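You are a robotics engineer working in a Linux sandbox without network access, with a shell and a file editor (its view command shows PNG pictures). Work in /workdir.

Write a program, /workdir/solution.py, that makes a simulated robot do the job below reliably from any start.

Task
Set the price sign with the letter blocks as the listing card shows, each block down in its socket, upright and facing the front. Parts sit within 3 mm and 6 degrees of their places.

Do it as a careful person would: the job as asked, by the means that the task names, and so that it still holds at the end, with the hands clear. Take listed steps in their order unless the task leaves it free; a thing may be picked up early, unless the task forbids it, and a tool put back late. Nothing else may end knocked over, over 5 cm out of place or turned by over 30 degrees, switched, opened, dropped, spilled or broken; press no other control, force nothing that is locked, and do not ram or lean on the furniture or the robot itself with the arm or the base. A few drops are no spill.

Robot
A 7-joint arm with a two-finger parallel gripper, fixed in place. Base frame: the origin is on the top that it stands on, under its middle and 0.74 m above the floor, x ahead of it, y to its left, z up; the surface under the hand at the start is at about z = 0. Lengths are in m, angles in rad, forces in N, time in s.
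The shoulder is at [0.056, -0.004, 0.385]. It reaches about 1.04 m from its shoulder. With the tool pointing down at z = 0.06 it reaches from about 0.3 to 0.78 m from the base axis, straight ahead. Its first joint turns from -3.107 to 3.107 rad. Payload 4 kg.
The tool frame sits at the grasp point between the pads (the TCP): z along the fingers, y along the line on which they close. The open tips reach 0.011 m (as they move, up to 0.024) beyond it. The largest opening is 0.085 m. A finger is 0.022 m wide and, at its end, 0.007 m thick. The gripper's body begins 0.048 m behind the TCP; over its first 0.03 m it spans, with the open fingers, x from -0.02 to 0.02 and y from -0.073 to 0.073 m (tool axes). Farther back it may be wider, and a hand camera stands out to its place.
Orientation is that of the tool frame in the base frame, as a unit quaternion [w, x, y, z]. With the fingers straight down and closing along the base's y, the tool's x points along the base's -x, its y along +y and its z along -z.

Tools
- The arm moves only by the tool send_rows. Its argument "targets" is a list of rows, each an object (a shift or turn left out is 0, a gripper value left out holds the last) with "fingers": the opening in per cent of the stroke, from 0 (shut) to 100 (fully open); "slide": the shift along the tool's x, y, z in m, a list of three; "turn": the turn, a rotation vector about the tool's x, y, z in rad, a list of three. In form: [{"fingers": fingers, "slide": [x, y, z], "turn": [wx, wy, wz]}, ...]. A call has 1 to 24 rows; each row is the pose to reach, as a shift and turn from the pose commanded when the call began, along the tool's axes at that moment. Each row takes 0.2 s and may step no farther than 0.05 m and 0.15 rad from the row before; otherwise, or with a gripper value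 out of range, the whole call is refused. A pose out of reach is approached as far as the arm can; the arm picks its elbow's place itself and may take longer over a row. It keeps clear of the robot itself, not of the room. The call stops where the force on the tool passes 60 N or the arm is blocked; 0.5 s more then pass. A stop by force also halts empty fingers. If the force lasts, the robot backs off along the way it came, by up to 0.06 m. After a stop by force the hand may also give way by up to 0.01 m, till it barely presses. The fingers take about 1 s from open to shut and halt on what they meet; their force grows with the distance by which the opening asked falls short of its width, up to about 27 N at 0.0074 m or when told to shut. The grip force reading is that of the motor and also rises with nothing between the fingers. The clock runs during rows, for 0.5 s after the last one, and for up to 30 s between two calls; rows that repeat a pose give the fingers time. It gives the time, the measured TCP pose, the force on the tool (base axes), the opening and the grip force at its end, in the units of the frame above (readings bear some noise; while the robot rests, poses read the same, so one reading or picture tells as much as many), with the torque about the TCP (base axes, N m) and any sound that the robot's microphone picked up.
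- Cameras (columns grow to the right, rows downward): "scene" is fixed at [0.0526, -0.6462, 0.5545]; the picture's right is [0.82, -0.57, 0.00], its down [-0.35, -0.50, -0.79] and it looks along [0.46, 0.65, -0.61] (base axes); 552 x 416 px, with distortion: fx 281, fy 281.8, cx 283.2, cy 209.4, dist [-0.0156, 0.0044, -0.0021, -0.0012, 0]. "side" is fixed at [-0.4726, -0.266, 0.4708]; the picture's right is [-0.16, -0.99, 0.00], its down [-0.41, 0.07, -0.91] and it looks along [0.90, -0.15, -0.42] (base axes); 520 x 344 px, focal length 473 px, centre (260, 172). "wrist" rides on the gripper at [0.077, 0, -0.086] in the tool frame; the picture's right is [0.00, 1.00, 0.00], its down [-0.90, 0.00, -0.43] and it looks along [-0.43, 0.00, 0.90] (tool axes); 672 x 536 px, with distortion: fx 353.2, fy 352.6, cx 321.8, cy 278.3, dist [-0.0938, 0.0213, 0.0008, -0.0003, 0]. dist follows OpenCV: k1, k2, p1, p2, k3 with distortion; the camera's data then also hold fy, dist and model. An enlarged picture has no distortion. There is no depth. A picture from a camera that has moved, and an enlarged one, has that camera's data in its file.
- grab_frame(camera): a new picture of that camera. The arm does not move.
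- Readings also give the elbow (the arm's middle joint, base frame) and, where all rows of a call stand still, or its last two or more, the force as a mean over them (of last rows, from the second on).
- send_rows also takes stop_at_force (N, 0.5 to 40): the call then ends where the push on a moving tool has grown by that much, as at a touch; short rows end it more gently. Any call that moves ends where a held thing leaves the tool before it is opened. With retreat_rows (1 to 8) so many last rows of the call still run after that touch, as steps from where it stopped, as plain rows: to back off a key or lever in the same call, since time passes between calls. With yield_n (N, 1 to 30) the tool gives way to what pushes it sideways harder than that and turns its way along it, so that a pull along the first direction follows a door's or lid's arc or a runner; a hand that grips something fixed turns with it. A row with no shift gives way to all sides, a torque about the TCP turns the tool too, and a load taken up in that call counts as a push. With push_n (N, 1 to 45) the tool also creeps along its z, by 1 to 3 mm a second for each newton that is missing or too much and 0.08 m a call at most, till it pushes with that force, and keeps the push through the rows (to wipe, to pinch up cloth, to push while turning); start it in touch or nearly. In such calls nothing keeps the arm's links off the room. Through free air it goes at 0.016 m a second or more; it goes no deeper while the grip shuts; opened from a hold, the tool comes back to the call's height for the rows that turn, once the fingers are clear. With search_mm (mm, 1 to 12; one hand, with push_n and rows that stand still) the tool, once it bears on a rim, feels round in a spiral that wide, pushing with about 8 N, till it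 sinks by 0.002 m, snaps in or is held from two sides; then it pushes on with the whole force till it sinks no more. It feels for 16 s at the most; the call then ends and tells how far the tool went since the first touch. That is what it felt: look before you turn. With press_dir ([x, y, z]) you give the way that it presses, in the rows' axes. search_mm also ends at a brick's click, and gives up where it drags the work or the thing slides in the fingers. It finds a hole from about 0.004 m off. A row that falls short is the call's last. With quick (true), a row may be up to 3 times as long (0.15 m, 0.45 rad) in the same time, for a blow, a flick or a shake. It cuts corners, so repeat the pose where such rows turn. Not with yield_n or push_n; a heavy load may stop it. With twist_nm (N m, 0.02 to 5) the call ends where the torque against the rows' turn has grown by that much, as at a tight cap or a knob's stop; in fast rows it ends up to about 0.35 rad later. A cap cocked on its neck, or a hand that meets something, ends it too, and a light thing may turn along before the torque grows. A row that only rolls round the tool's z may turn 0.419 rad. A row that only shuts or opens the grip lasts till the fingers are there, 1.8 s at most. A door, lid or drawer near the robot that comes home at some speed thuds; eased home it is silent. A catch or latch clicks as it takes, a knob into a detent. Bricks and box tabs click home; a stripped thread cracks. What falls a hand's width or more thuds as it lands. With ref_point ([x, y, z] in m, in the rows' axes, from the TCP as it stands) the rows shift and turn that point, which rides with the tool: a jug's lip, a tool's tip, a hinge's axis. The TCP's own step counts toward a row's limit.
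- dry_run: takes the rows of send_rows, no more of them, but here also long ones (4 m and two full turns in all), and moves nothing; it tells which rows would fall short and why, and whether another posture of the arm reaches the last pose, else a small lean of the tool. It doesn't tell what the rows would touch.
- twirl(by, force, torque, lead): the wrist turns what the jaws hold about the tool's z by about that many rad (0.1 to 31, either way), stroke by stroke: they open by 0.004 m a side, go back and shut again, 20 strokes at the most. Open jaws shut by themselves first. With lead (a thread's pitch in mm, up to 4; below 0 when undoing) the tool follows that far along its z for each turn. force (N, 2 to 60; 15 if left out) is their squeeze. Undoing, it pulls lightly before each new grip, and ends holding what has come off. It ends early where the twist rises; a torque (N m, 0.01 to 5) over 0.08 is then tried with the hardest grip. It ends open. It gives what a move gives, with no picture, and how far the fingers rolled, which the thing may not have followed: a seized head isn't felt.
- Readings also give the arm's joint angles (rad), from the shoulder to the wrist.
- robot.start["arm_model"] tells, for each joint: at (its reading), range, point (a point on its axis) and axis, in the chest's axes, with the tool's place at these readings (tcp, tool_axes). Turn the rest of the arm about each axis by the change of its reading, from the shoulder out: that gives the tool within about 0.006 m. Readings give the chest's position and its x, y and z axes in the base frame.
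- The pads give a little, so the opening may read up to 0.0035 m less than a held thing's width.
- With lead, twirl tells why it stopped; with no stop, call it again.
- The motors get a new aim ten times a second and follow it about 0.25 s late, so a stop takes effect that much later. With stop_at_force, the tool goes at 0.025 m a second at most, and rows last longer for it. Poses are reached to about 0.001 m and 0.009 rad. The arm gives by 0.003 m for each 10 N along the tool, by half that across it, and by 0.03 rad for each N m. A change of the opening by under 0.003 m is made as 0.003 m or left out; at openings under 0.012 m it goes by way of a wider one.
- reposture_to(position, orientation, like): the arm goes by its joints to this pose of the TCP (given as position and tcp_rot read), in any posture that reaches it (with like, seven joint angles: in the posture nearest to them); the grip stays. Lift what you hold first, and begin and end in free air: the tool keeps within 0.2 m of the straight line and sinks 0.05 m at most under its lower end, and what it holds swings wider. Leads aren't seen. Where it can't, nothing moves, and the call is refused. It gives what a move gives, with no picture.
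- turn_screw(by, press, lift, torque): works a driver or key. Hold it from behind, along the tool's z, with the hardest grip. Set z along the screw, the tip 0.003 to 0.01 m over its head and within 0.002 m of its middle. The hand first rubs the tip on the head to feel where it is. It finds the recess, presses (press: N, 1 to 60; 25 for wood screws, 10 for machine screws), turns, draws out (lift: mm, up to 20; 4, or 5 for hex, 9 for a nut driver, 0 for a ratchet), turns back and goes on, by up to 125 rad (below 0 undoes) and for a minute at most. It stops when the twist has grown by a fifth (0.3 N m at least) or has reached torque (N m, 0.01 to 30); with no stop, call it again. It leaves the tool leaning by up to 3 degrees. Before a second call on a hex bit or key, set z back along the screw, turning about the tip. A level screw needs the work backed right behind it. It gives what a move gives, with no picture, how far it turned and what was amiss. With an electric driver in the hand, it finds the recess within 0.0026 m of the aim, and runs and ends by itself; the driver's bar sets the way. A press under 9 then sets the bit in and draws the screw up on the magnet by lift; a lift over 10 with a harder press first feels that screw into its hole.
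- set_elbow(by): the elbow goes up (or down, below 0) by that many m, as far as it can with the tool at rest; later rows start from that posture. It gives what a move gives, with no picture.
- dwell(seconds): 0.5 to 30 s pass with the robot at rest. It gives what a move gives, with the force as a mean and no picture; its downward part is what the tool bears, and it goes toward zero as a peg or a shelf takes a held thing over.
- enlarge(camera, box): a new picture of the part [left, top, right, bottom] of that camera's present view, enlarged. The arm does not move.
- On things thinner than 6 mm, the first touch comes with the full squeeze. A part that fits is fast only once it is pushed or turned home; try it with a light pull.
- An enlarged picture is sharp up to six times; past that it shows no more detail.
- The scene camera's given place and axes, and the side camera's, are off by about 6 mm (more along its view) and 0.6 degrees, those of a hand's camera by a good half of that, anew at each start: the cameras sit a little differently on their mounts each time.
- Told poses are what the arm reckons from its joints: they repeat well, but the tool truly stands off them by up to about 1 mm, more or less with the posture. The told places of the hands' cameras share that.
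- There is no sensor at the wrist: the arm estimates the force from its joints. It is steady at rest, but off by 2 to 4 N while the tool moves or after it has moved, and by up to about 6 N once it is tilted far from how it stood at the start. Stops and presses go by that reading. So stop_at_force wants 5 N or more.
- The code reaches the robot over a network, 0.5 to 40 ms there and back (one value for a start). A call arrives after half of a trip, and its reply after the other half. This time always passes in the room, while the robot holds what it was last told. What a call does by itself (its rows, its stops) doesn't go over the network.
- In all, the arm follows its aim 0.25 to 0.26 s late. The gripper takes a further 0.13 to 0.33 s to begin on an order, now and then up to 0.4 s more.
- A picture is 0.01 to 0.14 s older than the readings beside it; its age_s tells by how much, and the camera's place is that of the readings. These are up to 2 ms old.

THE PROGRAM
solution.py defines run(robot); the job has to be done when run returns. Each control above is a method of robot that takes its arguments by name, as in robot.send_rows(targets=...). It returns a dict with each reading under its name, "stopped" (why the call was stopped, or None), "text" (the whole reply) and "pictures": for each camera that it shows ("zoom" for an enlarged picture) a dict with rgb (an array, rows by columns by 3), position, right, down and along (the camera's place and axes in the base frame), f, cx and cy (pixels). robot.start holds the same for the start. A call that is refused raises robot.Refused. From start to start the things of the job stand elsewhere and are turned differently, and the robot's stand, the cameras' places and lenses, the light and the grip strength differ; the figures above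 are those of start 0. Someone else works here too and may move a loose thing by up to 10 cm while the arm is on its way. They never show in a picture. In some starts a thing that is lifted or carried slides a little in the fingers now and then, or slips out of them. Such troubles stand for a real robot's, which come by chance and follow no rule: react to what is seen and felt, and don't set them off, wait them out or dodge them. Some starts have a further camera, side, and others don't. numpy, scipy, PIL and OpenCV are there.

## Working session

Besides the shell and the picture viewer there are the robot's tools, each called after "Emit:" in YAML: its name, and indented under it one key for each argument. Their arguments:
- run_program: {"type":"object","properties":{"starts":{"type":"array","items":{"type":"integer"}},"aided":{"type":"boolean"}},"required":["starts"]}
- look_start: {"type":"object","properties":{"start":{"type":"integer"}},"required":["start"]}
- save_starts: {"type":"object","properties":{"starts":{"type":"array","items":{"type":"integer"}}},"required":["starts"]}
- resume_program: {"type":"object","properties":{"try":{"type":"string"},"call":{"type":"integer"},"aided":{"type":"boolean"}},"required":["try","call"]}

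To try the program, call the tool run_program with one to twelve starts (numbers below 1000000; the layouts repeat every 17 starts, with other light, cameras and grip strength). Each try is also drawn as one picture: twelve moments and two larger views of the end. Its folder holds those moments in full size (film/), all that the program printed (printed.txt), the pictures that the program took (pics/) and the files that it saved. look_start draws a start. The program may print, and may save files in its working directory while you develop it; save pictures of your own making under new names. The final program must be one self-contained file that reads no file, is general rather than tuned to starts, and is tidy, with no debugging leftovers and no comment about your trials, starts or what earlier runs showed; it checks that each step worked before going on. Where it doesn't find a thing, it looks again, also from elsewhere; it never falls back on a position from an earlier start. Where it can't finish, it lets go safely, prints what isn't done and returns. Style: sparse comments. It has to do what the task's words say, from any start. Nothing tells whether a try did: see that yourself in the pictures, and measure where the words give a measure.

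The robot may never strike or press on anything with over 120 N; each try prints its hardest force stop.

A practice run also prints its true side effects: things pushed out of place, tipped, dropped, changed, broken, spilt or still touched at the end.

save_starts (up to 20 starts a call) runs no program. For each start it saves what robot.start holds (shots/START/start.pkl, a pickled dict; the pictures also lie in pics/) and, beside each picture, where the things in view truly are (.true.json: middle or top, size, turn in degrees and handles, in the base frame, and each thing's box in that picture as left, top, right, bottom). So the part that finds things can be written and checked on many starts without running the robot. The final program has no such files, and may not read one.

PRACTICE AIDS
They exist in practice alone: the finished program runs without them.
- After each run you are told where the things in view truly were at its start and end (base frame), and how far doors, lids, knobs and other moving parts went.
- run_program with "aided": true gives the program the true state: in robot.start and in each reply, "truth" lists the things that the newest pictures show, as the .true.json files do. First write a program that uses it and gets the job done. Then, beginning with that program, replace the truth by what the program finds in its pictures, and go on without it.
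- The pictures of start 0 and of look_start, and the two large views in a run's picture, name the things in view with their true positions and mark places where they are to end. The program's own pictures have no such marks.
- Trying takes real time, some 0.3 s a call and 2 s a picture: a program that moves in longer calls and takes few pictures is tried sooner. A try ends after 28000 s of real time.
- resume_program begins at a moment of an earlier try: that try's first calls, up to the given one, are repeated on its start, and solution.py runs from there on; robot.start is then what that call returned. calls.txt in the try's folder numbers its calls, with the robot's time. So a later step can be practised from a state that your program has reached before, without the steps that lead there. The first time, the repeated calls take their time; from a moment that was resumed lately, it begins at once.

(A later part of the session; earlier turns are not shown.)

```bash
cd /workdir; cat src/bb_read.py
```

```text
# ---------------------------------------------------------------- reading

def ink(view, points, stroke):
    """How much darker than the paper around it each point is, in log units; `stroke` is in grid steps."""
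    light = view.sample(points, 0.5).mean(2)
    size = int(stroke) | 1
    paper = cv2.morphologyEx(cv2.GaussianBlur(light, (0, 0), 1), cv2.MORPH_CLOSE, np.ones((size, size)))
    return np.maximum(paper - light, 0)


def signature(marks):
    """A glyph's shape freed of its place and size, and its aspect; None for a blank face."""
    strength = np.percentile(marks, 96)
    if strength < 0.3:
        return None
    count, labels, stats, _ = cv2.connectedComponentsWithStats((marks > strength / 2).astype(np.uint8))
    middle = labels[marks.shape[0] // 5:-marks.shape[0] // 5, marks.shape[1] // 5:-marks.shape[1] // 5]
    inner = np.bincount(middle.ravel(), minlength=count)
    keep = (inner > 0.25 * stats[:, 4]) & (stats[:, 4] > 0.005 * marks.size) & (np.arange(count) > 0)
    if stats[keep, 4].sum() < 0.035 * marks.size:
        return None
    shape = np.clip(2 * marks / strength - 0.5, 0, 1) * cv2.dilate(keep[labels].astype(np.uint8), np.ones((3, 3)))
    m = cv2.moments(shape.astype(np.float32))
    spread = np.sqrt(np.array([m["mu20"], m["mu02"]]) / m["m00"]) + 1e-3
    x, y = np.meshgrid(*(m[k] / m["m00"] + np.linspace(-2.7, 2.7, 64) * s for k, s in zip(("m10", "m01"), spread)))
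    shape = cv2.remap(shape.astype(np.float32), x.astype(np.float32), y.astype(np.float32), cv2.INTER_LINEAR)
    shape = cv2.GaussianBlur(shape, (0, 0), 1.5)[::2, ::2].ravel()
    return unit(shape - shape.mean()), np.log(spread[0] / spread[1])


def likeness(a, b):
    return float(a[0] @ b[0] - 0.5 * max(abs(a[1] - b[1]) - 0.08, 0))


def cell(socket):
    """A cell of the card, in the frame of the middle of the card's foot."""
    face = pose(R=turn(EX * (np.pi / 2 - CARD_LEAN)))
    return face @ pose([(socket[1] - 2.5) * CELL_PITCH, CELL_UP[socket[0]], 0])


def flat_pose(model, seen):
    """The level pose that takes the model's points nearest to the seen ones."""
    a, b = (p[:, 0] + 1j * p[:, 1] for p in (model, seen))
    R = turn(UP * np.angle(np.sum((b - b.mean()) * np.conj(a - a.mean()))))
    return pose((seen.mean(0) - R @ model.mean(0)) * [1, 1, 0], R)


def find_card(view, guess):
    """The card's pose, from large glyphs that stand as the sign's sockets do."""
    points = grid(guess @ cell(("front", 2.5)) @ pose([0, 0.06, 0]), 0.55, 0.3, 0.0015)
    mask = (ink(view, points, 17) > 0.4) & view.within(points)
    mask = cv2.morphologyEx(mask.astype(np.uint8), cv2.MORPH_OPEN, np.ones((3, 3)))
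    rays = np.array([points[y + h // 2, x + w // 2] - view.eye
                     for x, y, w, h, _ in cv2.connectedComponentsWithStats(mask)[2][1:]
                     if 17 < h < 60 and 6 < w < 50]).reshape(-1, 3)
    rays = rays[rays[:, 2] < -0.02]
    cells = np.array([cell(s)[:3, 3] for s in SOCKETS])
    seen = view.eye + rays[None] * ((cells[:, 2:] - view.eye[2]) / rays[:, 2])[..., None]
    best, least = None, 0.008
    for i, j in itertools.permutations(range(len(rays)), 2):
        if abs(norm(seen[0, i] - seen[5, j]) - 5 * CELL_PITCH) < 0.03:
            card = flat_pose(cells[[0, 5]], seen[[0, 5], [i, j]])
            nearest = seen[np.arange(len(cells)), norm(seen - carry(card, cells)[:, None]).argmin(1)]
            card = flat_pose(cells, nearest)
            error = norm(nearest - carry(card, cells))
            if error.mean() < least and error.max() < 0.018:
                best, least = card, error.mean()
    return best


def read_card(view, card):
    glyphs = {s: signature(ink(view, grid(card @ cell(s), 0.03, 0.038, 0.0006), 36)) for s in SOCKETS}
    return glyphs if all(glyphs.values()) else None


def card_boxes(card):
    """The card with its prop, and the wall that it stands before."""
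    face = placed(span((-CARD[0] / 2, CARD[0] / 2), (0, CARD[1]), (-0.07, 0.005)),
                  pose(R=turn(EX * (np.pi / 2 - CARD_LEAN))))
    return placed(joined([face, span((-0.22, 0.22), (0.1, 0.2), (0, 0.15)),
                          span((-0.7, 0.7), (0.19, 0.6), (0, 2))]), card)


# A block's faces as seen from outside: pose and half height. Its top and its front bear the glyph.
FACES = [(pose(UP * BLOCK[2]), BLOCK[0]), (pose(-UP * BLOCK[2], turn(EX * np.pi)), BLOCK[0])] + [
    (pose(R=turn(UP * k * np.pi / 2)) @ pose(-EY * BLOCK[1], turn(EX * np.pi / 2)), BLOCK[2]) for k in range(4)]
MARKED = (0, 2)
SAME_SHAPE = [pose(R=turn(EX * flip) @ turn(UP * k * np.pi / 2)) for flip in (0, np.pi) for k in range(4)]


def read_face(T, half_height, sights):
    """(seen, glyph) of one face, from the view that shows it best."""
    coarse = grid(T, 0.009, half_height - 0.005, 0.0045).reshape(-1, 3) + T[:3, 2] * 0.0005
    best, most = None, 15
    for view, blockers, drift in sights:
        at = drift @ T
        slant = unit(view.eye - at[:3, 3]) @ at[:3, 2]
        pixels = slant * 0.024 / view.pixel(at[:3, 3])
        if slant > 0.25 and pixels > most and view.sees(carry(drift, coarse), blockers).all():
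            best, most = (view, at), pixels
    if best is None:
        return False, None
    return True, signature(ink(best[0], grid(best[1], 0.0105, half_height - 0.0015, 0.0003), 27))


class Block:
    """A block's pose and how well its glyph matches each known one. Once `sure`, the pose has the glyph's axes."""

    def __init__(self, T, socket=None):
        self.T = T
        self.socket = socket
        self.sights = []
        self.scores = {}
        self.sure = False
        self.examined = set()
        self.shunned = []

    def shows(self, key):
        return key in self.scores and self.scores[key] > max(0.92, max(self.scores.values()) - 0.015)

    def face(self, F, half_height):
        return read_face(self.T @ F, half_height, [(v, b, then @ inv(self.T)) for v, b, then in self.sights])

    def read(self, view, blockers, glyphs):
        """Adds a view, and tries each way round that the block may lie. Spare blocks are known by their tops alone."""
        self.sights = self.sights[-3:] + [(view, blockers, self.T)]
        options = []
        for S in SAME_SHAPE:
            faces = [self.face(S @ F, half) for F, half in FACES]
            (_, top), (_, front) = (faces[k] for k in MARKED)
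            plausible = all((glyph is not None) == (k in MARKED) for k, (seen, glyph) in enumerate(faces) if seen)
            scores = {}
            for key, glyph in glyphs.items():
                shown = [g for g in ([top, top, front] * plausible if key in SOCKETS else [top]) if g]
                if shown:
                    scores[key] = np.mean([likeness(glyph, g) for g in shown])
            if scores:
                options.append((S, scores))
        if not options:
            return
        S, self.scores = max(options, key=lambda o: max(o[1].values()))
        key = max(self.scores, key=self.scores.get)
        rival = max((scores.get(key, 0) for other, scores in options if other is not S), default=0)
        self.sure = self.shows(key) and self.scores[key] - rival > (0.25 if key in SOCKETS else 0.08)
        self.T = self.T @ S
        self.sights = [(v, b, then @ S) for v, b, then in self.sights]


def inked(view, point):
    """The view with only the dark strokes left in it."""
    size = int(0.006 / view.pixel(point)) | 1
    light = cv2.GaussianBlur(view.levels[0].mean(2), (0, 0), 0.0002 / view.pixel(point))
    strokes = copy.copy(view)
    strokes.levels = {0: cv2.morphologyEx(light, cv2.MORPH_BLACKHAT, np.ones((size, size)))}
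    return strokes


def take_print(view, T):
    """The glyphs that a block turns to the camera, as points in its frame and their ink; None if there is none."""
    eye = carry(inv(T), view.eye)
    faces = [grid(F, 0.0102, half - 0.002, 0.0004) for F, half in (FACES[k] for k in MARKED)
             if unit(eye - F[:3, 3]) @ F[:3, 2] > 0.2]
    if not faces:
        return None
    points = np.concatenate(faces)
    return points, inked(view, T[:3, 3]).sample(carry(T, points))


def follow_print(view, T, axes, points, marks):
    """The pose of a gripped block that brings its glyphs onto the picture's, and how well they then match."""
    strokes = inked(view, T[:3, 3])

    def moved(step):
        return nudged(T, np.concatenate([axes @ step[:3], axes @ step[3:]]))

    def plain(image, blur):
        image = cv2.GaussianBlur(np.minimum(image, np.percentile(image, 90)), (0, 0), blur).ravel()
        return unit(image - image.mean())

    def seen(step, blur):
        return plain(strokes.sample(carry(moved(step), points)), blur)

    def refined(step, shift, swing):
        freedom = np.array([shift, 0.001, 0.004, 0.002, swing, 0.01])
        for blur in (2.5, 2.5, 2.5, 1.2, 1.2, 1.2):
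            wanted, now = plain(marks, blur), seen(step, blur)
            J = np.stack([(seen(step + d, blur) - seen(step - d, blur)) / 0.06 for d in np.diag(freedom) * 0.03], 1)
            noise = max(0.1 * norm(wanted - now), 0.01)
            step = step + freedom * np.linalg.solve(J.T @ J + noise ** 2 * np.eye(6),
                                                    J.T @ (wanted - now) - noise ** 2 * step / freedom)
        return step, now @ wanted

    rough = plain(marks, 2.5)
    step = max((np.array([0, 0, z, 0, pitch, 0]) for z in np.arange(-12, 17) * 0.001 for pitch in (0, -0.25, 0.25)),
               key=lambda s: seen(s, 2.5) @ rough - 0.15 * abs(s[4]))
    # One picture tells little about depth and swing, so they count only where they are plain.
    step, match = refined(step, 0.002, 0.05)
    if abs(step[4]) < 0.08:
        step, match = refined(step * [1, 1, 1, 1, 0, 1], 0.00005, 0.0001)
    return moved(step), match


# ---------------------------------------------------------------- finding things

def wooden_places(view, centre):
    """Level patches of wood colour that have about the sign's size, the likeliest first."""
    found = [(norm(half - SIGN), T) for least in (0.15, 0.22, 0.32, 0.42)
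             for area, T, half in patches(view, functools.partial(is_wood, least=least),
                                          np.array([*centre[:2], 0.03]), 0.6, 0.003)
             if 0.012 < area < 0.05 and half[0] < 0.15]
    places = []
    for _, T in sorted(found, key=lambda f: f[0]):
        if all(norm((T - other)[:3, 3]) > 0.03 for other in places):
            places.append(T)
    return places


def sign_near(view, model, places):
    """The best fit of the sign from round these poses, or None."""
    best, most = None, 0.7
    for place, x, y in itertools.product(places, *[(0, -0.011, 0.011)] * 2):
        T, share, count = fit([view], model, place @ pose([x, y, 0]), (0.008, 0.005, 0.003, 0.002, 0.002),
                              NOTHING, LEVEL_ANY_HEIGHT)
        if share > most and count > 80:
            best, most = T, share
    return best


def spot_sign(view, centre, model):
    places = [T @ pose(R=turn(UP * flip)) for T in wooden_places(view, centre) for flip in (0, np.pi)]
    T = sign_near(view, model, places)
    return None if T is None else shifted(T, -UP * T[2, 3])


def roughness(view, spot, half):
    """The strongest edges on the table round a spot; infinite if it is out of sight."""
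    points = grid(pose(spot), half, half, 0.002)
    if not view.sees(points[::5, ::5].reshape(-1, 3), NOTHING).all():
        return np.inf
    colours = view.sample(points, 0.002 / view.pixel(spot))
    return np.percentile(np.abs(colours - cv2.GaussianBlur(colours, (0, 0), 2)).max(2), 99)


LYING = turn(EY * np.pi / 2)


def top_faces(view, centre, half, height, lying, most):
    """Places and turns at which a level plane shows the outline of a block's upper face."""
    step = 0.001
    points = grid(pose([*centre[:2], height]), half, half, step)
    colours = view.sample(points, 0.5 * step / view.pixel(centre))
    tint = colours - white_of(view)
    coarse = points[::4, ::4]
    free = view.sees(coarse.reshape(-1, 3), NOTHING).reshape(coarse.shape[:2]).astype(np.uint8)
    pale = (np.ptp(tint, axis=2) < 0.2) & (colours.mean(2) > np.log(45))
    pale &= cv2.resize(free, pale.shape, interpolation=cv2.INTER_NEAREST) > 0
    plausible = cv2.blur(pale.astype(np.float32), (17, 17)) > 0.45
    gx, gy = (cv2.Scharr(colours, cv2.CV_32F, *d) / 16 for d in ((1, 0), (0, 1)))
    xx, xy, yy = (gx * gx).mean(2), (gx * gy).mean(2), (gy * gy).mean(2)
    best, best_angle = np.zeros(pale.shape, np.float32), np.zeros(pale.shape)
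    size, middle = pale.shape, (pale.shape[0] // 2,) * 2
    sides = (19, 12) if lying else (12, 12)
    for angle in np.radians(np.arange(0, 180 if lying else 90, 7.5)):
        c, s = np.cos(angle), -np.sin(angle)
        across = [np.sqrt(np.maximum(xx * a * a + 2 * xy * a * b + yy * b * b, 0)) for a, b in ((c, s), (-s, c))]
        M = cv2.getRotationMatrix2D(middle, -np.degrees(angle), 1)
        score = 1
        for k in range(2):
            edge = np.maximum(across[k] - 1.5 * across[1 - k] - 0.006, 0)
            edge = cv2.warpAffine((edge / (edge + 0.04)).astype(np.float32), M, size)
            length = 2 * sides[1 - k] - 3
            edge = cv2.dilate(cv2.blur(edge, (1, length) if k == 0 else (length, 1)), np.ones((1, 2) if k == 0 else (2, 1)))
            for way in (-1, 1):
                score = score * (np.roll(edge, way * sides[k], 1 - k) + 0.06)
        score = cv2.warpAffine(score ** 0.25, M, size, flags=cv2.INTER_LINEAR | cv2.WARP_INVERSE_MAP)
        best_angle[score > best] = angle
        best = np.maximum(best, score)
    best *= plausible
    rows, columns = np.nonzero((best == cv2.dilate(best, np.ones((9, 9)))) & (best > 0.3))
    order = np.argsort(-best[rows, columns])[:most]
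    return [(points[r, c], best_angle[r, c], best[r, c]) for r, c in zip(rows[order], columns[order])]


def support(view, point, sign):
    """The heights of what a block at that place may stand on."""
    if sign is not None:
        local = carry(inv(sign), point)
        if (np.abs(local[:2]) < SIGN).all():
            return [ROW_TOP["back" if local[1] > 0 else "front"]]
    around = grid(pose([*point[:2], BOARD_TOP]), 0.028, 0.028, 0.004)
    green = is_green(view.sample(around, 1), white_of(view))[view.within(around)]
    share = green.mean() if len(green) else 0
    return [BOARD_TOP] * int(share > 0.08) + [0.0] * int(share < 0.4)


def looks_pale(view, T, blockers):
    """Whether each face in sight has a block's colour."""
    white = white_of(view)
    for F, half in FACES:
        face = T @ F
        points = grid(face, 0.0095, half - 0.0025, 0.0019)
        shown = view.sees(points.reshape(-1, 3) + face[:3, 2] * 0.0005, blockers)
        if unit(view.eye - face[:3, 3]) @ face[:3, 2] > 0.12 and shown.mean() > 0.25:
            colours = view.sample(points, 1).reshape(-1, 3)[shown]
            r, g, b = (colours[colours.mean(1) >= np.percentile(colours.mean(1), 35)] - white).T
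            warmest = 0.22 if face[2, 2] > 0.8 else 0.48
            if np.mean((g - r < 0.12) & (r - b < warmest) & (g > np.log(42))) < 0.7:
                return False
    return True


CLEARLY, HARDLY = 0.68, 0.42


def fit_block(view, T, blockers, reaches=(0.002, 0.001), freedom=LEVEL):
    """A block's pose fitted to the view, and the share of its edges that show; None if too few are in sight."""
    T = fit([view], block_edges, T, reaches, blockers, freedom)[0]
    _, _, offsets, contrast = match_edges(view, block_edges, T, 0.0015, blockers)
    if len(offsets) < 20:
        return T, None
    return T, np.mean((np.abs(offsets) < max(0.0008, 1.2 * view.pixel(T[:3, 3]))) & (contrast > 0.035))


def block_at(view, T, blockers, **options):
    """The fitted pose and its share of edges if the view clearly shows a block there, else None."""
    T, share = fit_block(view, T, blockers, **options)
    return (T, share) if share and share > CLEARLY and looks_pale(view, T, blockers) else None


def spot_blocks(view, centre, half, sign, known):
    """Poses of the blocks that the view shows besides the known things."""
    found = []
    for lying, tops in ((False, (0.043, 0.056, 0.075)), (True, (0.027, 0.046, 0.068))):
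        size = BLOCK[0] if lying else BLOCK[2]
        for height in tops:
            for top, angle, _ in top_faces(view, centre, half, height, lying, 24):
                if hidden(view.eye, top[None] - UP * 0.002, known)[0]:
                    continue
                for ground in (0.0, BOARD_TOP, *ROW_TOP.values()):
                    at = view.eye + (top - view.eye) * (ground + 2 * size - view.eye[2]) / (top[2] - view.eye[2])
                    if abs(at[2] - height) < 0.012 and ground in support(view, at, sign):
                        T = pose(at - UP * size, turn(UP * angle) @ (LYING if lying else np.eye(3)))
                        found.append(fit_block(view, T, known))
    chosen = []
    for T, _ in sorted((f for f in found if f[1] and f[1] > HARDLY), key=lambda f: -f[1]):
        taken = joined([known, *map(block_box, chosen)])
        if clearance(block_box(T), taken) > -0.002 and not hidden(view.eye, T[None, :3, 3], taken)[0]:
            block = block_at(view, T, taken, reaches=(0.001, 0.001))
            if block:
                chosen.append(block[0])
    return chosen
```

```bash
cd /workdir; cat src/c_arm.py src/d_eyes.py src/e_plan.py
```

```text
# ---------------------------------------------------------------- the arm

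def tool_turn(yaw, tilt):
    return turn(tilt) @ turn(UP * yaw) @ FINGERS_DOWN


def yaw_and_tilt(R):
    axis = np.cross(-UP, R[:, 2])
    tilt = unit(axis) * np.arctan2(norm(axis), -R[2, 2])
    return heading(turn(-tilt) @ R), tilt


def percent(opening):
    return float(np.clip(100 * opening / STROKE, 0, 100))


class Arm:
    def __init__(self, robot):
        self.robot = robot
        self.state = robot.start
        self.aim = self.tool
        model = robot.start["arm_model"]
        joints = np.array(model["point"]) + robot.start["chest position"]
        self.shoulder = np.array([joints[0, 0], joints[0, 1], joints[1, 2]])
        self.wrist_back = norm(np.array(model["tcp"]) - model["point"][5])
        self.upper, self.fore = norm(joints[3] - joints[1]), norm(joints[5] - joints[3])
        self.nearest = abs(self.upper + self.fore * np.exp(1j * model["range"][3][1]))

    @property
    def tool(self):
        w, x, y, z = self.state["tcp_rot"]
        return pose(self.state["position"], Rotation.from_quat([x, y, z, w]).as_matrix())

    @property
    def opening(self):
        return float(np.clip(self.state["opening"], 0, STROKE))

    def bearing(self, point):
        return np.arctan2(*(point - self.shoulder)[1::-1])

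    def wrist(self, T):
        return T[:3, 3] - T[:3, 2] * self.wrist_back - self.shoulder

    def roll(self, T):
        """The hand's turn from the middle of its last joint, where the camera is on the far side."""
        return wrap(yaw_and_tilt(T[:3, :3])[0] - self.bearing(self.shoulder + self.wrist(T)))

    def bend(self, T):
        """The hand's angle inward from the line of the forearm. Near zero the wrist may flip over."""
        out = self.wrist(T)
        cosine = (out @ out + self.fore ** 2 - self.upper ** 2) / (2 * norm(out) * self.fore)
        forearm = np.arctan2(out[2], norm(out[:2])) - np.arccos(np.clip(cosine, -1, 1))
        return forearm - np.arctan2(T[2, 2], T[:2, 2] @ unit(out[:2]))

    def slack(self, T):
        """How far the wrist is from the inner or outer end of its reach."""
        distance = norm(self.wrist(T))
        return min(distance - self.nearest, self.upper + self.fore - distance)

    def reaches(self, T):
        return self.slack(T) > 0.012 and abs(self.roll(T)) < 2.5

    def into_reach(self, T):
        for _ in range(20):
            if self.slack(T) > 0.01:
                break
            out = self.wrist(T)
            T = shifted(T, unit(out * [1, 1, 0]) * (0.005 if norm(out) < self.nearest + 0.1 else -0.005))
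        return T

    def twisted(self):
        joints = self.state["joint angles"]
        return max(abs(joints[2]), abs(joints[4]) - 0.3) > 0.9

    def line(self, A, B, stride=0.04, ease=True):
        """Poses from A to B that never roll the hand through the end of its last joint."""
        (yaw_a, tilt_a), (yaw_b, tilt_b) = yaw_and_tilt(A[:3, :3]), yaw_and_tilt(B[:3, :3])
        swing = wrap(yaw_b - yaw_a)
        if abs(swing) > 1:
            rolled = self.roll(B) - self.roll(A)
            swing = rolled + wrap(swing - rolled)
        length = max(norm(B[:3, 3] - A[:3, 3]) / stride, (abs(swing) + norm(tilt_b - tilt_a)) / 0.135)
        count = max(1, int(np.ceil(length)))
        steps = np.ones(count)
        if ease and length > 1:
            steps = np.concatenate([[0.5], np.ones(max(count - 1, 1)), [0.5]])
        return [pose(A[:3, 3] + (B[:3, 3] - A[:3, 3]) * t,
                     tool_turn(yaw_a + swing * t, tilt_a + (tilt_b - tilt_a) * t))
                for t in np.cumsum(steps) / steps.sum()]

    def rows(self, poses):
        rows, last = [], np.zeros(3)
        for T in poses:
            step = inv(self.aim) @ T
            short = turn_vector(step[:3, :3])
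            last = min((short, short - 2 * np.pi * unit(short)), key=lambda v: norm(v - last))
            rows.append({"slide": step[:3, 3].tolist(), "turn": last.tolist()})
        return rows

    def can_follow(self, *ways):
        poses = [way[k] for way in ways for k in np.unique(np.linspace(len(way) - 1, 0, 24 // len(ways)).astype(int))]
        try:
            return "fall short" not in self.robot.dry_run(targets=self.rows(poses))["text"]
        except self.robot.Refused:
            return True

    def follow(self, poses, opening=None, **options):
        """Runs through the poses; gives why the arm stopped, or None."""
        for first in range(0, len(poses), 20):
            part = poses[first:first + 20]
            rows = self.rows(part)
            if opening is not None:
                rows = [dict(row, fingers=percent(opening)) for row in rows]
            self.state = self.robot.send_rows(targets=rows, **options)
            self.aim = part[-1]
            distance, angle = apart(self.tool, self.aim)
            if self.state["stopped"] or "push_n" in options or distance > 0.004 or angle > 0.03:
                self.aim = self.tool
            if self.state["stopped"] or distance > 0.008 or angle > 0.06:
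                return self.state["stopped"] or "fell short"
        return None

    def move(self, T, stride=0.04, **options):
        return self.follow(self.line(self.aim, T, stride) + [T], **options)

    def grip(self, opening):
        self.follow([self.aim], opening)

    def unwind(self):
        """Turns the camera outward and brings the joints to the middle of their ranges."""
        bearing = self.bearing(self.aim[:3, 3])
        x, y, z, w = Rotation.from_matrix(tool_turn(bearing, np.zeros(3))).as_quat()
        self.state = self.robot.reposture_to(position=self.aim[:3, 3].tolist(), orientation=[w, x, y, z],
                                             like=[-bearing, 0.4, 0, 1.7, 0, 1.0, 0])
        self.aim = self.tool


# ---------------------------------------------------------------- the robot in its room

def corners(T, half):
    return carry(T, np.array(list(itertools.product((-1, 1), repeat=3))) * half)


TABLE = span((-2, 2), (-2, 2), (-0.2, 0))
GAZE = unit(np.array([-0.18, 0.0, 1.0]))


class Room:
    """What is known of the table, and safe ways to move and look over it."""

    def __init__(self, robot):
        self.robot = robot
        self.arm = Arm(robot)
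        self.mount = np.eye(4)
        self.lens = robot.start["pictures"]["wrist"]
        self.lens_in_tool = inv(self.arm.tool) @ View(self.lens).told
        self.sign = None
        self.card = NOTHING
        self.boards = NOTHING
        self.blocks = []
        self.held = None
        self.in_hand = None

    def solids(self, but=None):
        sign = NOTHING if self.sign is None else placed(SIGN_BOXES, self.sign)
        return joined([STAND, sign, *(block_box(b.T) for b in self.blocks if b is not but)])

    def obstacles(self, but=None):
        return joined([TABLE, self.card, self.boards, self.solids(but)])

    def load(self, opening=None):
        hand = hand_boxes(round(self.arm.opening if opening is None else opening, 3))
        return hand if self.held is None else joined([hand, block_box(self.in_hand)])

    def route(self, goal, opening=None):
        """The lowest clear way to a pose, or None."""
        arm, obstacles = self.arm, self.obstacles()
        load = self.load() if opening is None else joined([self.load(), self.load(opening)])
        ends = [(T, clearance(placed(load, T), obstacles)) for T in (arm.aim, goal)]

        def clear(T):
            least = min(gap - 0.001 + 0.2 * norm((T - end)[:2, 3]) for end, gap in ends)
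            return clearance(placed(load, arm.into_reach(T)), obstacles) >= min(least, 0.012)

        if ends[1][1] < 0.001:
            return None
        for height in (0, 0.12, 0.14, 0.17, 0.21, 0.26, 0.32, 0.4):
            tops = [arm.into_reach(shifted(T, UP * (height - T[2, 3]))) if T[2, 3] < height - 0.005 else T
                    for T in (arm.aim, goal)]
            legs = [(A, B) for A, B in itertools.pairwise([arm.aim, *tops, goal]) if A is not B]
            if all(clear(T) for A, B in legs for T in arm.line(A, B, 0.015, ease=False)):
                stride = 0.04 if self.held is None else 0.03
                return [arm.into_reach(T) for A, B in legs for T in arm.line(A, B, stride)] + [goal]
        return None

    def go(self, way, opening=None):
        why = self.arm.follow(way, opening)
        if why:
            raise Stuck(f"the arm stopped on its way ({why})")

    def travel(self, goal, opening=None):
        way = self.route(goal, opening)
        if way is None:
            raise Stuck("no clear way for the hand")
        self.go(way, opening)

    def view_from(self, tool):
        view = View(dict(self.lens, rgb=self.lens["rgb"][:1, :1]), self.mount, placed(self.load(), tool))
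        view.told, view.size = tool @ self.lens_in_tool, np.array(self.lens["rgb"].shape[1::-1])
        return view

    def snap(self, points=None):
        """A picture from the hand, enlarged to those points."""
        frame = self.view_from(self.arm.tool)
        low, high = np.zeros(2), frame.size
        if points is not None:
            at = frame.project(points)
            low, high = np.maximum(at.min(0) - 6, low), np.minimum(at.max(0) + 6, high)
        if points is None or (high - low).min() < 40:
            picture = self.robot.grab_frame(camera="wrist")["pictures"]["wrist"]
        else:
            picture = self.robot.enlarge(camera="wrist", box=[int(v) for v in (*low, *high)])["pictures"]["zoom"]
        return View(picture, self.mount, frame.hand)

    def straighten(self):
        """Brings the elbow back on top where it has wandered to the side."""
        arm = self.arm
        if arm.twisted():
            arm.state = self.robot.set_elbow(by=0.3)
            arm.aim = arm.tool
        if arm.twisted() and self.held is None:
            spot = carry(self.sign, [0, -0.1, 0.35])
            self.travel(arm.into_reach(pose(spot, tool_turn(arm.bearing(spot) + arm.roll(arm.aim) / 2, np.zeros(3)))))
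            arm.unwind()

    def go_look(self, target, distance, side=UP, yaw=None, but=None, leeway=2):
        """Takes the camera to where it sees the target from about that side. False if there is no such place."""
        self.straighten()
        arm, options = self.arm, []
        yaws = arm.bearing(target) + np.arange(-6, 7) * np.pi / 8 if yaw is None else yaw + np.array([0, -0.3, 0.3])
        for turned, lean, far in itertools.product(yaws, np.arange(-0.45, 0.95, 0.15), (1, 1.2, 1.5)):
            R = turn(UP * turned) @ turn(EY * lean) @ FINGERS_DOWN
            T = pose(target - R @ (GAZE * distance * far + CAMERA), R)
            aside = norm(-R @ GAZE - unit(side))
            if arm.reaches(T) and arm.slack(T) > 0.02 and aside < leeway:
                cost = (3 * aside + 2 * (far - 1) + 0.3 * abs(lean) + 5 * max(0.25 - arm.bend(T), 0)
                        + 0.15 * abs(arm.roll(T) - arm.roll(arm.aim)) + 0.1 * abs(arm.roll(T)))
                options.append((cost + (0 if yaw is None else abs(turned - yaw)), T))
        obstacles, load = joined([self.obstacles(), placed(TABLE, pose(UP * 0.05))]), self.load()
        for _, T in sorted(options, key=lambda o: o[0]):
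            if (clearance(placed(load, T), obstacles, 0.04) > 0.03
                    and self.view_from(T).sees(target[None], self.solids(but))[0]):
                way = self.route(T)
                if way and arm.can_follow(way):
                    self.go(way + [T])
                    return True
        return False


# ---------------------------------------------------------------- choosing a grasp

HOVER = 0.065
CARRY = 0.085
MARGIN = 0.006
MOST_TILT = 1.15

Grasp = namedtuple("Grasp", "pose width cost")
Pass = namedtuple("Pass", "cost tool opening")
Plan = namedtuple("Plan", "cost grasp pick lift target put")


def all_grasps():
    """Tool poses in a block's frame, leaning about the line on which the fingers close."""
    closings = [(turn(UP * k * np.pi / 2), 0.024, (0.01, 0.003, -0.008)) for k in range(4)]
    closings += [(turn(EX * k * np.pi / 2), 0.038, (0,)) for k in (-1, 1)]
    for (base, width, heights), lean in itertools.product(closings, np.arange(-24, 24) * np.pi / 24):
        R = base @ turn(EY * lean) @ FINGERS_DOWN
        for height, (depth, cost) in itertools.product(heights, ((0.008, 0), (0.004, 0.2), (0, 0.5))):
            yield Grasp(pose(UP * height + R[:, 2] * (depth - tip_reach(width)), R), width, cost + (width > 0.03))


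GRASPS = list(all_grasps())
GRASP_WAYS = np.array([grasp.pose[:3, 2] for grasp in GRASPS])
GRASP_COSTS = np.array([grasp.cost for grasp in GRASPS])


def tilts(T):
    return np.arccos(np.clip(-GRASP_WAYS @ T[2, :3], -1, 1))


def backed_off(tool, distance=HOVER):
    return shifted(tool, -tool[:3, 2] * distance)


def tightness(gap):
    return 3 * max(1 - gap / MARGIN, 0) ** 2 if gap > 0.001 else np.inf


def sweep_gap(boxes, tool, way, obstacles):
    steps = np.append(np.arange(0, norm(way), 0.012), norm(way))
    return clearance(joined(placed(boxes, shifted(tool, unit(way) * s)) for s in steps), obstacles, MARGIN)


def strain(arm, *tools):
    if not all(arm.reaches(T) for T in tools):
        return np.inf
    return max(30 * max(0.03 - arm.slack(T), 0) + 0.05 * arm.roll(T) ** 2 + 2 * max(0.1 - arm.bend(T), 0) for T in tools)


def open_pass(arm, T, grasp, obstacles, plays):
    """The open hand's way to or from a block, along the fingers."""
    tool = T @ grasp.pose
    cost = strain(arm, tool, backed_off(tool))
    if cost == np.inf:
        return Pass(cost, tool, 0)
    shut = clearance(placed(hand_boxes(grasp.width), tool), obstacles, MARGIN)
    options = []
    for k, play in enumerate(plays):
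        gap = min(shut, sweep_gap(hand_boxes(grasp.width + play), tool, -tool[:3, 2] * HOVER, obstacles))
        options.append(Pass(cost + 0.3 * k + tightness(gap), tool, grasp.width + play))
        if gap >= shut:
            break
    return min(options, key=lambda p: p.cost)


def loaded_way(arm, T, grasp, obstacles, straight):
    """The cost and the shift that take a gripped block up to the carrying height."""
    tool, rise = T @ grasp.pose, max(CARRY - underside(T), 0.02)
    touching = clearance(block_box(T), obstacles, MARGIN)
    options = []
    for k, slant in enumerate((0,) if straight else (0, 0.5, 1)):
        way = UP * (1 - slant) - tool[:3, 2] * slant
        way = way * rise / way[2]
        cost = strain(arm, shifted(tool, way)) + 0.05 * k
        if cost < np.inf and (slant == 0 or sweep_gap(block_box(T), pose(way / 4), way * 0.75, obstacles)
                              > min(touching + 0.004, 0.004)):
            cost += tightness(sweep_gap(hand_boxes(grasp.width), tool, way, obstacles))
            options.append((cost, way))
    return min(options, key=lambda o: o[0], default=(np.inf, None))


def best_plan(arm, block, start, targets, obstacles, to_socket):
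    """The best way to take a block from a pose to one of the (pose, cost) targets, or None."""
    shunned, seated = (block.shunned, block.socket) if start is block.T else ([], None)
    here = tilts(start)
    options = []
    for k, (target, extra) in enumerate(targets):
        there = tilts(target)
        rough = GRASP_COSTS + here + 1.5 * there + extra
        options += [(rough[g], g, k) for g in np.nonzero((here < MOST_TILT) & (there < (0.65 if to_socket else 0.95)))[0]]

    @functools.cache
    def take(g):
        if (to_socket and GRASPS[g].width > 0.03) or any(apart(start @ GRASPS[g].pose, T)[1] < 0.2 for T in shunned):
            return np.inf, None, None
        pick = open_pass(arm, start, GRASPS[g], obstacles, (0.016, 0.009))
        cost, way = loaded_way(arm, start, GRASPS[g], obstacles, seated) if pick.cost < np.inf else (0, None)
        return pick.cost + cost, pick, way

    best = None
    for rough, g, k in sorted(options):
        if best and rough >= best.cost:
            break
        grasp, target = GRASPS[g], targets[k][0]
        cost, pick, lift = take(g)
        if rough + cost < (best.cost if best else np.inf):
            put = open_pass(arm, target, grasp, obstacles, (0.009,))
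            if put.cost < np.inf:
                cost += rough + put.cost + loaded_way(arm, target, grasp, obstacles, True)[0]
                if cost < (best.cost if best else np.inf):
                    best = Plan(cost, grasp, pick, lift, target, put)
    return best


def resting_poses(spot, yaw):
    """Ways to set a block down on a spot, as (pose, whether it stands)."""
    turns = [np.eye(3)] + [LYING @ turn(UP * k * np.pi / 2) for k in range(4)]
    for R, k in itertools.product(turns, range(8)):
        T = pose(spot, turn(UP * (yaw + k * np.pi / 4)) @ R)
        yield shifted(T, UP * (spot[2] - underside(T))), upright(T)
```

```bash
cd /workdir; cat src/f_watch.py
```

```text
# ---------------------------------------------------------------- keeping track of things

class Watch(Room):
    """Finds the sign, the card and the blocks, and follows them when they move."""

    def __init__(self, robot):
        super().__init__(robot)
        self.glyphs = {}
        self.homes = {}
        self.last_seen = {}

    def toward(self, x, y):
        """A side to look from, in the sign's axes."""
        return self.sign[:3, :3] @ np.array([x, y, 1.0])

    def on_sign(self, block):
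        return (np.abs(carry(inv(self.sign), block.T[:3, 3])[:2]) < SIGN).all()

    def occupant(self, socket):
        return next((b for b in self.blocks if b.socket == socket), None)

    def goal(self, key):
        return self.homes[key] if key in self.homes else seat(self.sign, key)

    def is_set(self, key):
        block = self.block_for(key) if key in self.homes else self.occupant(key)
        if block is None or not block.sure or not block.shows(key):
            return False
        distance, angle = apart(block.T, self.goal(key))
        return distance < 0.04 and angle < 0.4 and upright(block.T)

    def block_for(self, key):
        free = [b for b in self.blocks if b.shows(key) and (b.socket in (None, key) or not self.is_set(b.socket))]
        return max(free, key=lambda b: b.scores[key], default=None)

    def note_spares(self):
        """Remembers the blocks that the sign doesn't need, to set them up again should one be knocked."""
        known = [self.block_for(key) for key in self.glyphs]
        for block in self.blocks:
            if block not in known and upright(block.T) and not self.on_sign(block) and block.face(*FACES[0])[1]:
                key = ("spare", len(self.homes))
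                self.glyphs[key], self.homes[key], self.last_seen[key] = block.face(*FACES[0])[1], block.T, block.T[:3, 3]
                block.scores, block.sure = {key: 1.0}, True

    def drop_phantoms(self):
        """With every block accounted for, a nameless one on the sign was a trick of the light."""
        known = [self.block_for(key) for key in self.glyphs]
        if self.homes and None not in known:
            self.blocks = [b for b in self.blocks if b in known or not self.on_sign(b)]

    def sign_model(self):
        return sign_edges([b.socket for b in self.blocks if b.socket])

    def move_sign(self, T):
        for block in filter(self.on_sign, self.blocks):
            block.T = T @ inv(self.sign) @ block.T
        self.sign = T

    def swung_to(self, point):
        """The hand at that point with its last joint as it is."""
        arm = self.arm
        return arm.into_reach(pose(point, turn(UP * (arm.bearing(point) - arm.bearing(arm.aim[:3, 3]))) @ arm.aim[:3, :3]))

    def rough_sign(self):
        """Where the sign may be: by the pictures from where the hand is, then with the hand swung to either side."""
        arm = self.arm
        ahead = arm.aim[:3, 3]
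        for camera in sorted(self.robot.start["pictures"], key=("scene", "wrist", "side").index):
            yield from wooden_places(View(self.robot.grab_frame(camera=camera)["pictures"][camera]), ahead)
        for swing in (0, -0.5, 0.5):
            spot = arm.shoulder * [1, 1, 0] + turn(UP * (arm.bearing(ahead) + swing)) @ [0.3, 0, 0.42]
            arm.follow(arm.line(arm.aim, self.swung_to(spot)))
            yield from wooden_places(self.snap(), spot)

    def sight_in(self):
        """Looks at the sign from three sides to learn how the hand's camera truly sits."""
        model, views, seen = sign_edges(), [], []
        self.card = placed(span((-1, 1), (0.18, 1), (0, 2)), self.sign)
        for yaw, back in ((np.pi / 2, 0.15), (0, 0), (-np.pi / 2, -0.5)):
            if self.go_look(self.sign[:3, 3] + UP * 0.045, 0.23, self.toward(0, back), heading(self.sign) + yaw):
                view = self.snap(corners(shifted(self.sign, UP * 0.022), [0.125, 0.09, 0.022]))
                T = sign_near(view, model, [self.sign])
                if T is not None:
                    views.append(view)
                    seen.append(T)
        if len(views) < 2:
            return False
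        self.sign = calibrate(views, seen, model, self.sign, self.mount)
        return all(fit([view], model, self.sign, [0.001], NOTHING)[1] > 0.75 for view in views)

    def find_sign(self):
        arm = self.arm
        arm.follow(arm.line(arm.aim, shifted(arm.aim, UP * (0.37 - arm.aim[2, 3]))), STROKE)
        for place in self.rough_sign():
            if 0.25 < norm(place[:2, 3]) < 0.8:
                arm.follow(arm.line(arm.aim, self.swung_to(place[:3, 3] + UP * 0.35)))
                arm.unwind()
                for _ in range(3):
                    self.mount[:] = np.eye(4)
                    self.sign = spot_sign(self.snap(), place[:3, 3], sign_edges())
                    if self.sign is None:
                        break
                    if self.sight_in():
                        return
                    self.go_look(self.sign[:3, 3] + UP * 0.045, 0.38)
        raise Stuck("the sign was not found")

    def find_sign_again(self):
        self.go(self.arm.line(self.arm.aim, self.arm.into_reach(shifted(self.arm.aim, UP * 0.06))))
        for distance, x, y in ((0.36, 0, 0), (0.42, 0, -0.4), (0.42, 0.3, 0), (0.42, -0.3, 0)):
            if self.go_look(self.sign[:3, 3] + UP * 0.045, distance, self.toward(x, y)):
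                found = spot_sign(self.snap(), self.sign[:3, 3], self.sign_model())
                if found is not None:
                    return self.move_sign(found)
        raise Stuck("the sign was not found again")

    def sign_stayed(self, view):
        """Refines the sign's pose where the view shows enough of it; False if it isn't there."""
        model, blockers = self.sign_model(), joined(block_box(b.T) for b in self.blocks if not b.socket)
        level = shifted(self.sign, -UP * self.sign[2, 3])
        T, share, count = fit([view], model, level, (0.003, 0.0015, 0.001), blockers, NEARLY_STILL)
        if count < 40:
            return True
        if share < 0.8:
            far = fit([view], model, level, (0.01, 0.006, 0.003, 0.0015, 0.001), blockers)
            T, share, _ = far if far[1] > share + 0.1 else (T, share, count)
        if share > 0.62:
            self.move_sign(T)
        return share > 0.62

    def read_listing(self):
        for x, distance in ((0, 0.45), (0, 0.55), (-0.15, 0.5), (0.15, 0.5)):
            if self.go_look(carry(self.sign, [x, 0.26, 0.11]), distance, self.toward(0, -1.25),
                            heading(self.sign) - np.pi / 2):
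                card = find_card(self.snap(), self.sign @ pose(EY * 0.2))
                if card is not None:
                    cells = np.concatenate([corners(card @ cell(s), [0.04, 0.05, 0]) for s in SOCKETS])
                    glyphs = read_card(self.snap(cells), card)
                    if glyphs:
                        self.glyphs, self.card = glyphs, card_boxes(card)
                        return
        raise Stuck("the listing card could not be read")

    def survey(self):
        """Finds the boards from high up and looks over each, from above and from the front."""
        self.go_look(self.sign[:3, 3] + UP * 0.045, 0.45, self.toward(0, -0.2), heading(self.sign) - np.pi / 2)
        found = patches(self.snap(), is_green, self.sign[:3, 3] + UP * BOARD_TOP, 0.6, 0.003)
        self.boards = joined(box(T[:3, 3], [*(half + 0.003), BOARD_TOP], T[:3, :3]) for area, T, half in found if area > 0.008)
        for board, side in itertools.product(self.boards, (UP, self.toward(0, -0.5))):
            self.look_over(board[:3], side)

    def look_over(self, place, side=UP):
        target = np.array([*place[:2], 0.048])
        if self.go_look(target, 0.26, side):
            self.observe(target, 0.12)

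    def observe(self, centre, half):
        """Brings what is known round a place up to date with a new picture."""
        view = self.snap(corners(pose([*centre[:2], 0.04]), [half, half, 0.04]))
        if norm((centre - self.sign[:3, 3])[:2]) < 0.13 and not self.sign_stayed(view):
            self.find_sign_again()
            raise Stuck("the sign has been moved")

        def close_by(T):
            return norm((T[:3, 3] - centre)[:2]) < 1.42 * half

        doubtful = []
        for block in [b for b in self.blocks if close_by(b.T)]:
            T, share = fit_block(view, block.T, self.solids(block), (0.003, 0.002, 0.001)[bool(block.socket):])
            if share is None:
                continue
            if share < CLEARLY or (block.socket and apart(T, block.T)[0] > 0.0025):
                self.blocks.remove(block)
                doubtful += [block] * int(share > HARDLY and bool(block.scores) and apart(T, block.T)[0] < 0.0025)
            elif not block.socket:
                block.T = T
        for socket in SOCKETS:
            T = seat(self.sign, socket)
            if close_by(T) and socket not in [b.socket for b in self.blocks + doubtful]:
                found = block_at(view, T, self.solids())
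                if found and apart(found[0], T)[0] < 0.002:
                    self.blocks.append(Block(T, socket))
        self.blocks += [b for b in doubtful if b.socket]
        self.blocks += [Block(T) for T in spot_blocks(view, centre, half, self.sign, joined([self.solids(), self.card]))]
        self.blocks += [b for b in doubtful if not b.socket and clearance(block_box(b.T), self.solids()) > -0.002]
        for block in [b for b in self.blocks if close_by(b.T)]:
            if not block.sure:
                block.read(view, self.solids(block), self.glyphs)
            self.last_seen.update({key: block.T[:3, 3] for key in self.glyphs if block.shows(key)})
        return view

    def examine(self, block, key):
        """Looks at a block from its corners until its way round is clear, or that it isn't the one sought."""
        block.examined.add(key)
        level = max(block.T[:3, :3].T, key=lambda axis: norm(axis[:2]))
        sides = [turn(UP * (k + 0.5) * np.pi / 2) @ level + UP * 1.1 for k in range(4)]
        sides.sort(key=lambda side: -side @ self.toward(0, -1))
        for side in (sides[k] for k in (0, 3, 1, 2)):
            if block.sure or block not in self.blocks or block.scores.get(key, 1) < 0.8:
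                return
            if self.go_look(block.T[:3, 3], 0.22, side, but=block, leeway=0.55):
                self.observe(block.T[:3, 3], 0.06)

    def search(self, key):
        """Looks ever farther from where a block was last seen, then again from the side."""
        start = self.last_seen.get(key, self.sign[:3, 3])
        tiles = [carry(self.sign, [x, y, 0]) for x in np.arange(-3, 4) * 0.16 for y in (-0.2, -0.04, 0.12)]
        tiles.sort(key=lambda p: norm((p - start)[:2]))
        looks = [(start, UP)] + [(p, UP) for p in tiles[:4]] + [(start, self.toward(0, -0.7))]
        looks += [(p, UP) for p in tiles[4:]] + [(p, self.toward(0.3, -0.7)) for p in tiles]
        for place, side in looks:
            self.look_over(place, side)
            for block in sorted(self.blocks, key=lambda b: norm(b.T[:3, 3] - start)):
                if self.block_for(key):
                    return True
                if key not in block.examined:
                    self.examine(block, key)
        return self.block_for(key) is not None

    def free_spot(self):
        """A bare place on the table before the sign."""
        spots = [carry(self.sign, [x, y, 0]) for y in (-0.14, -0.17) for x in (0, -0.04, 0.04, -0.08, 0.08)]
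        things = joined([self.card, self.boards, self.solids()])
        spots = [p for p in spots if clearance(box(p, [0.02, 0.02, 0.1]), things, 0.04) > 0.03]
        for x in (0, 0.4, -0.4):
            if spots and self.go_look(np.mean(spots, 0) + UP * 0.02, 0.3, self.toward(x, 0)):
                view = self.snap()
                rough = [roughness(view, p, 0.045) + 0.001 * k for k, p in enumerate(spots)]
                if min(rough) < 0.08:
                    return spots[np.argmin(rough)]
        raise Stuck("no free place to set a block down")
```

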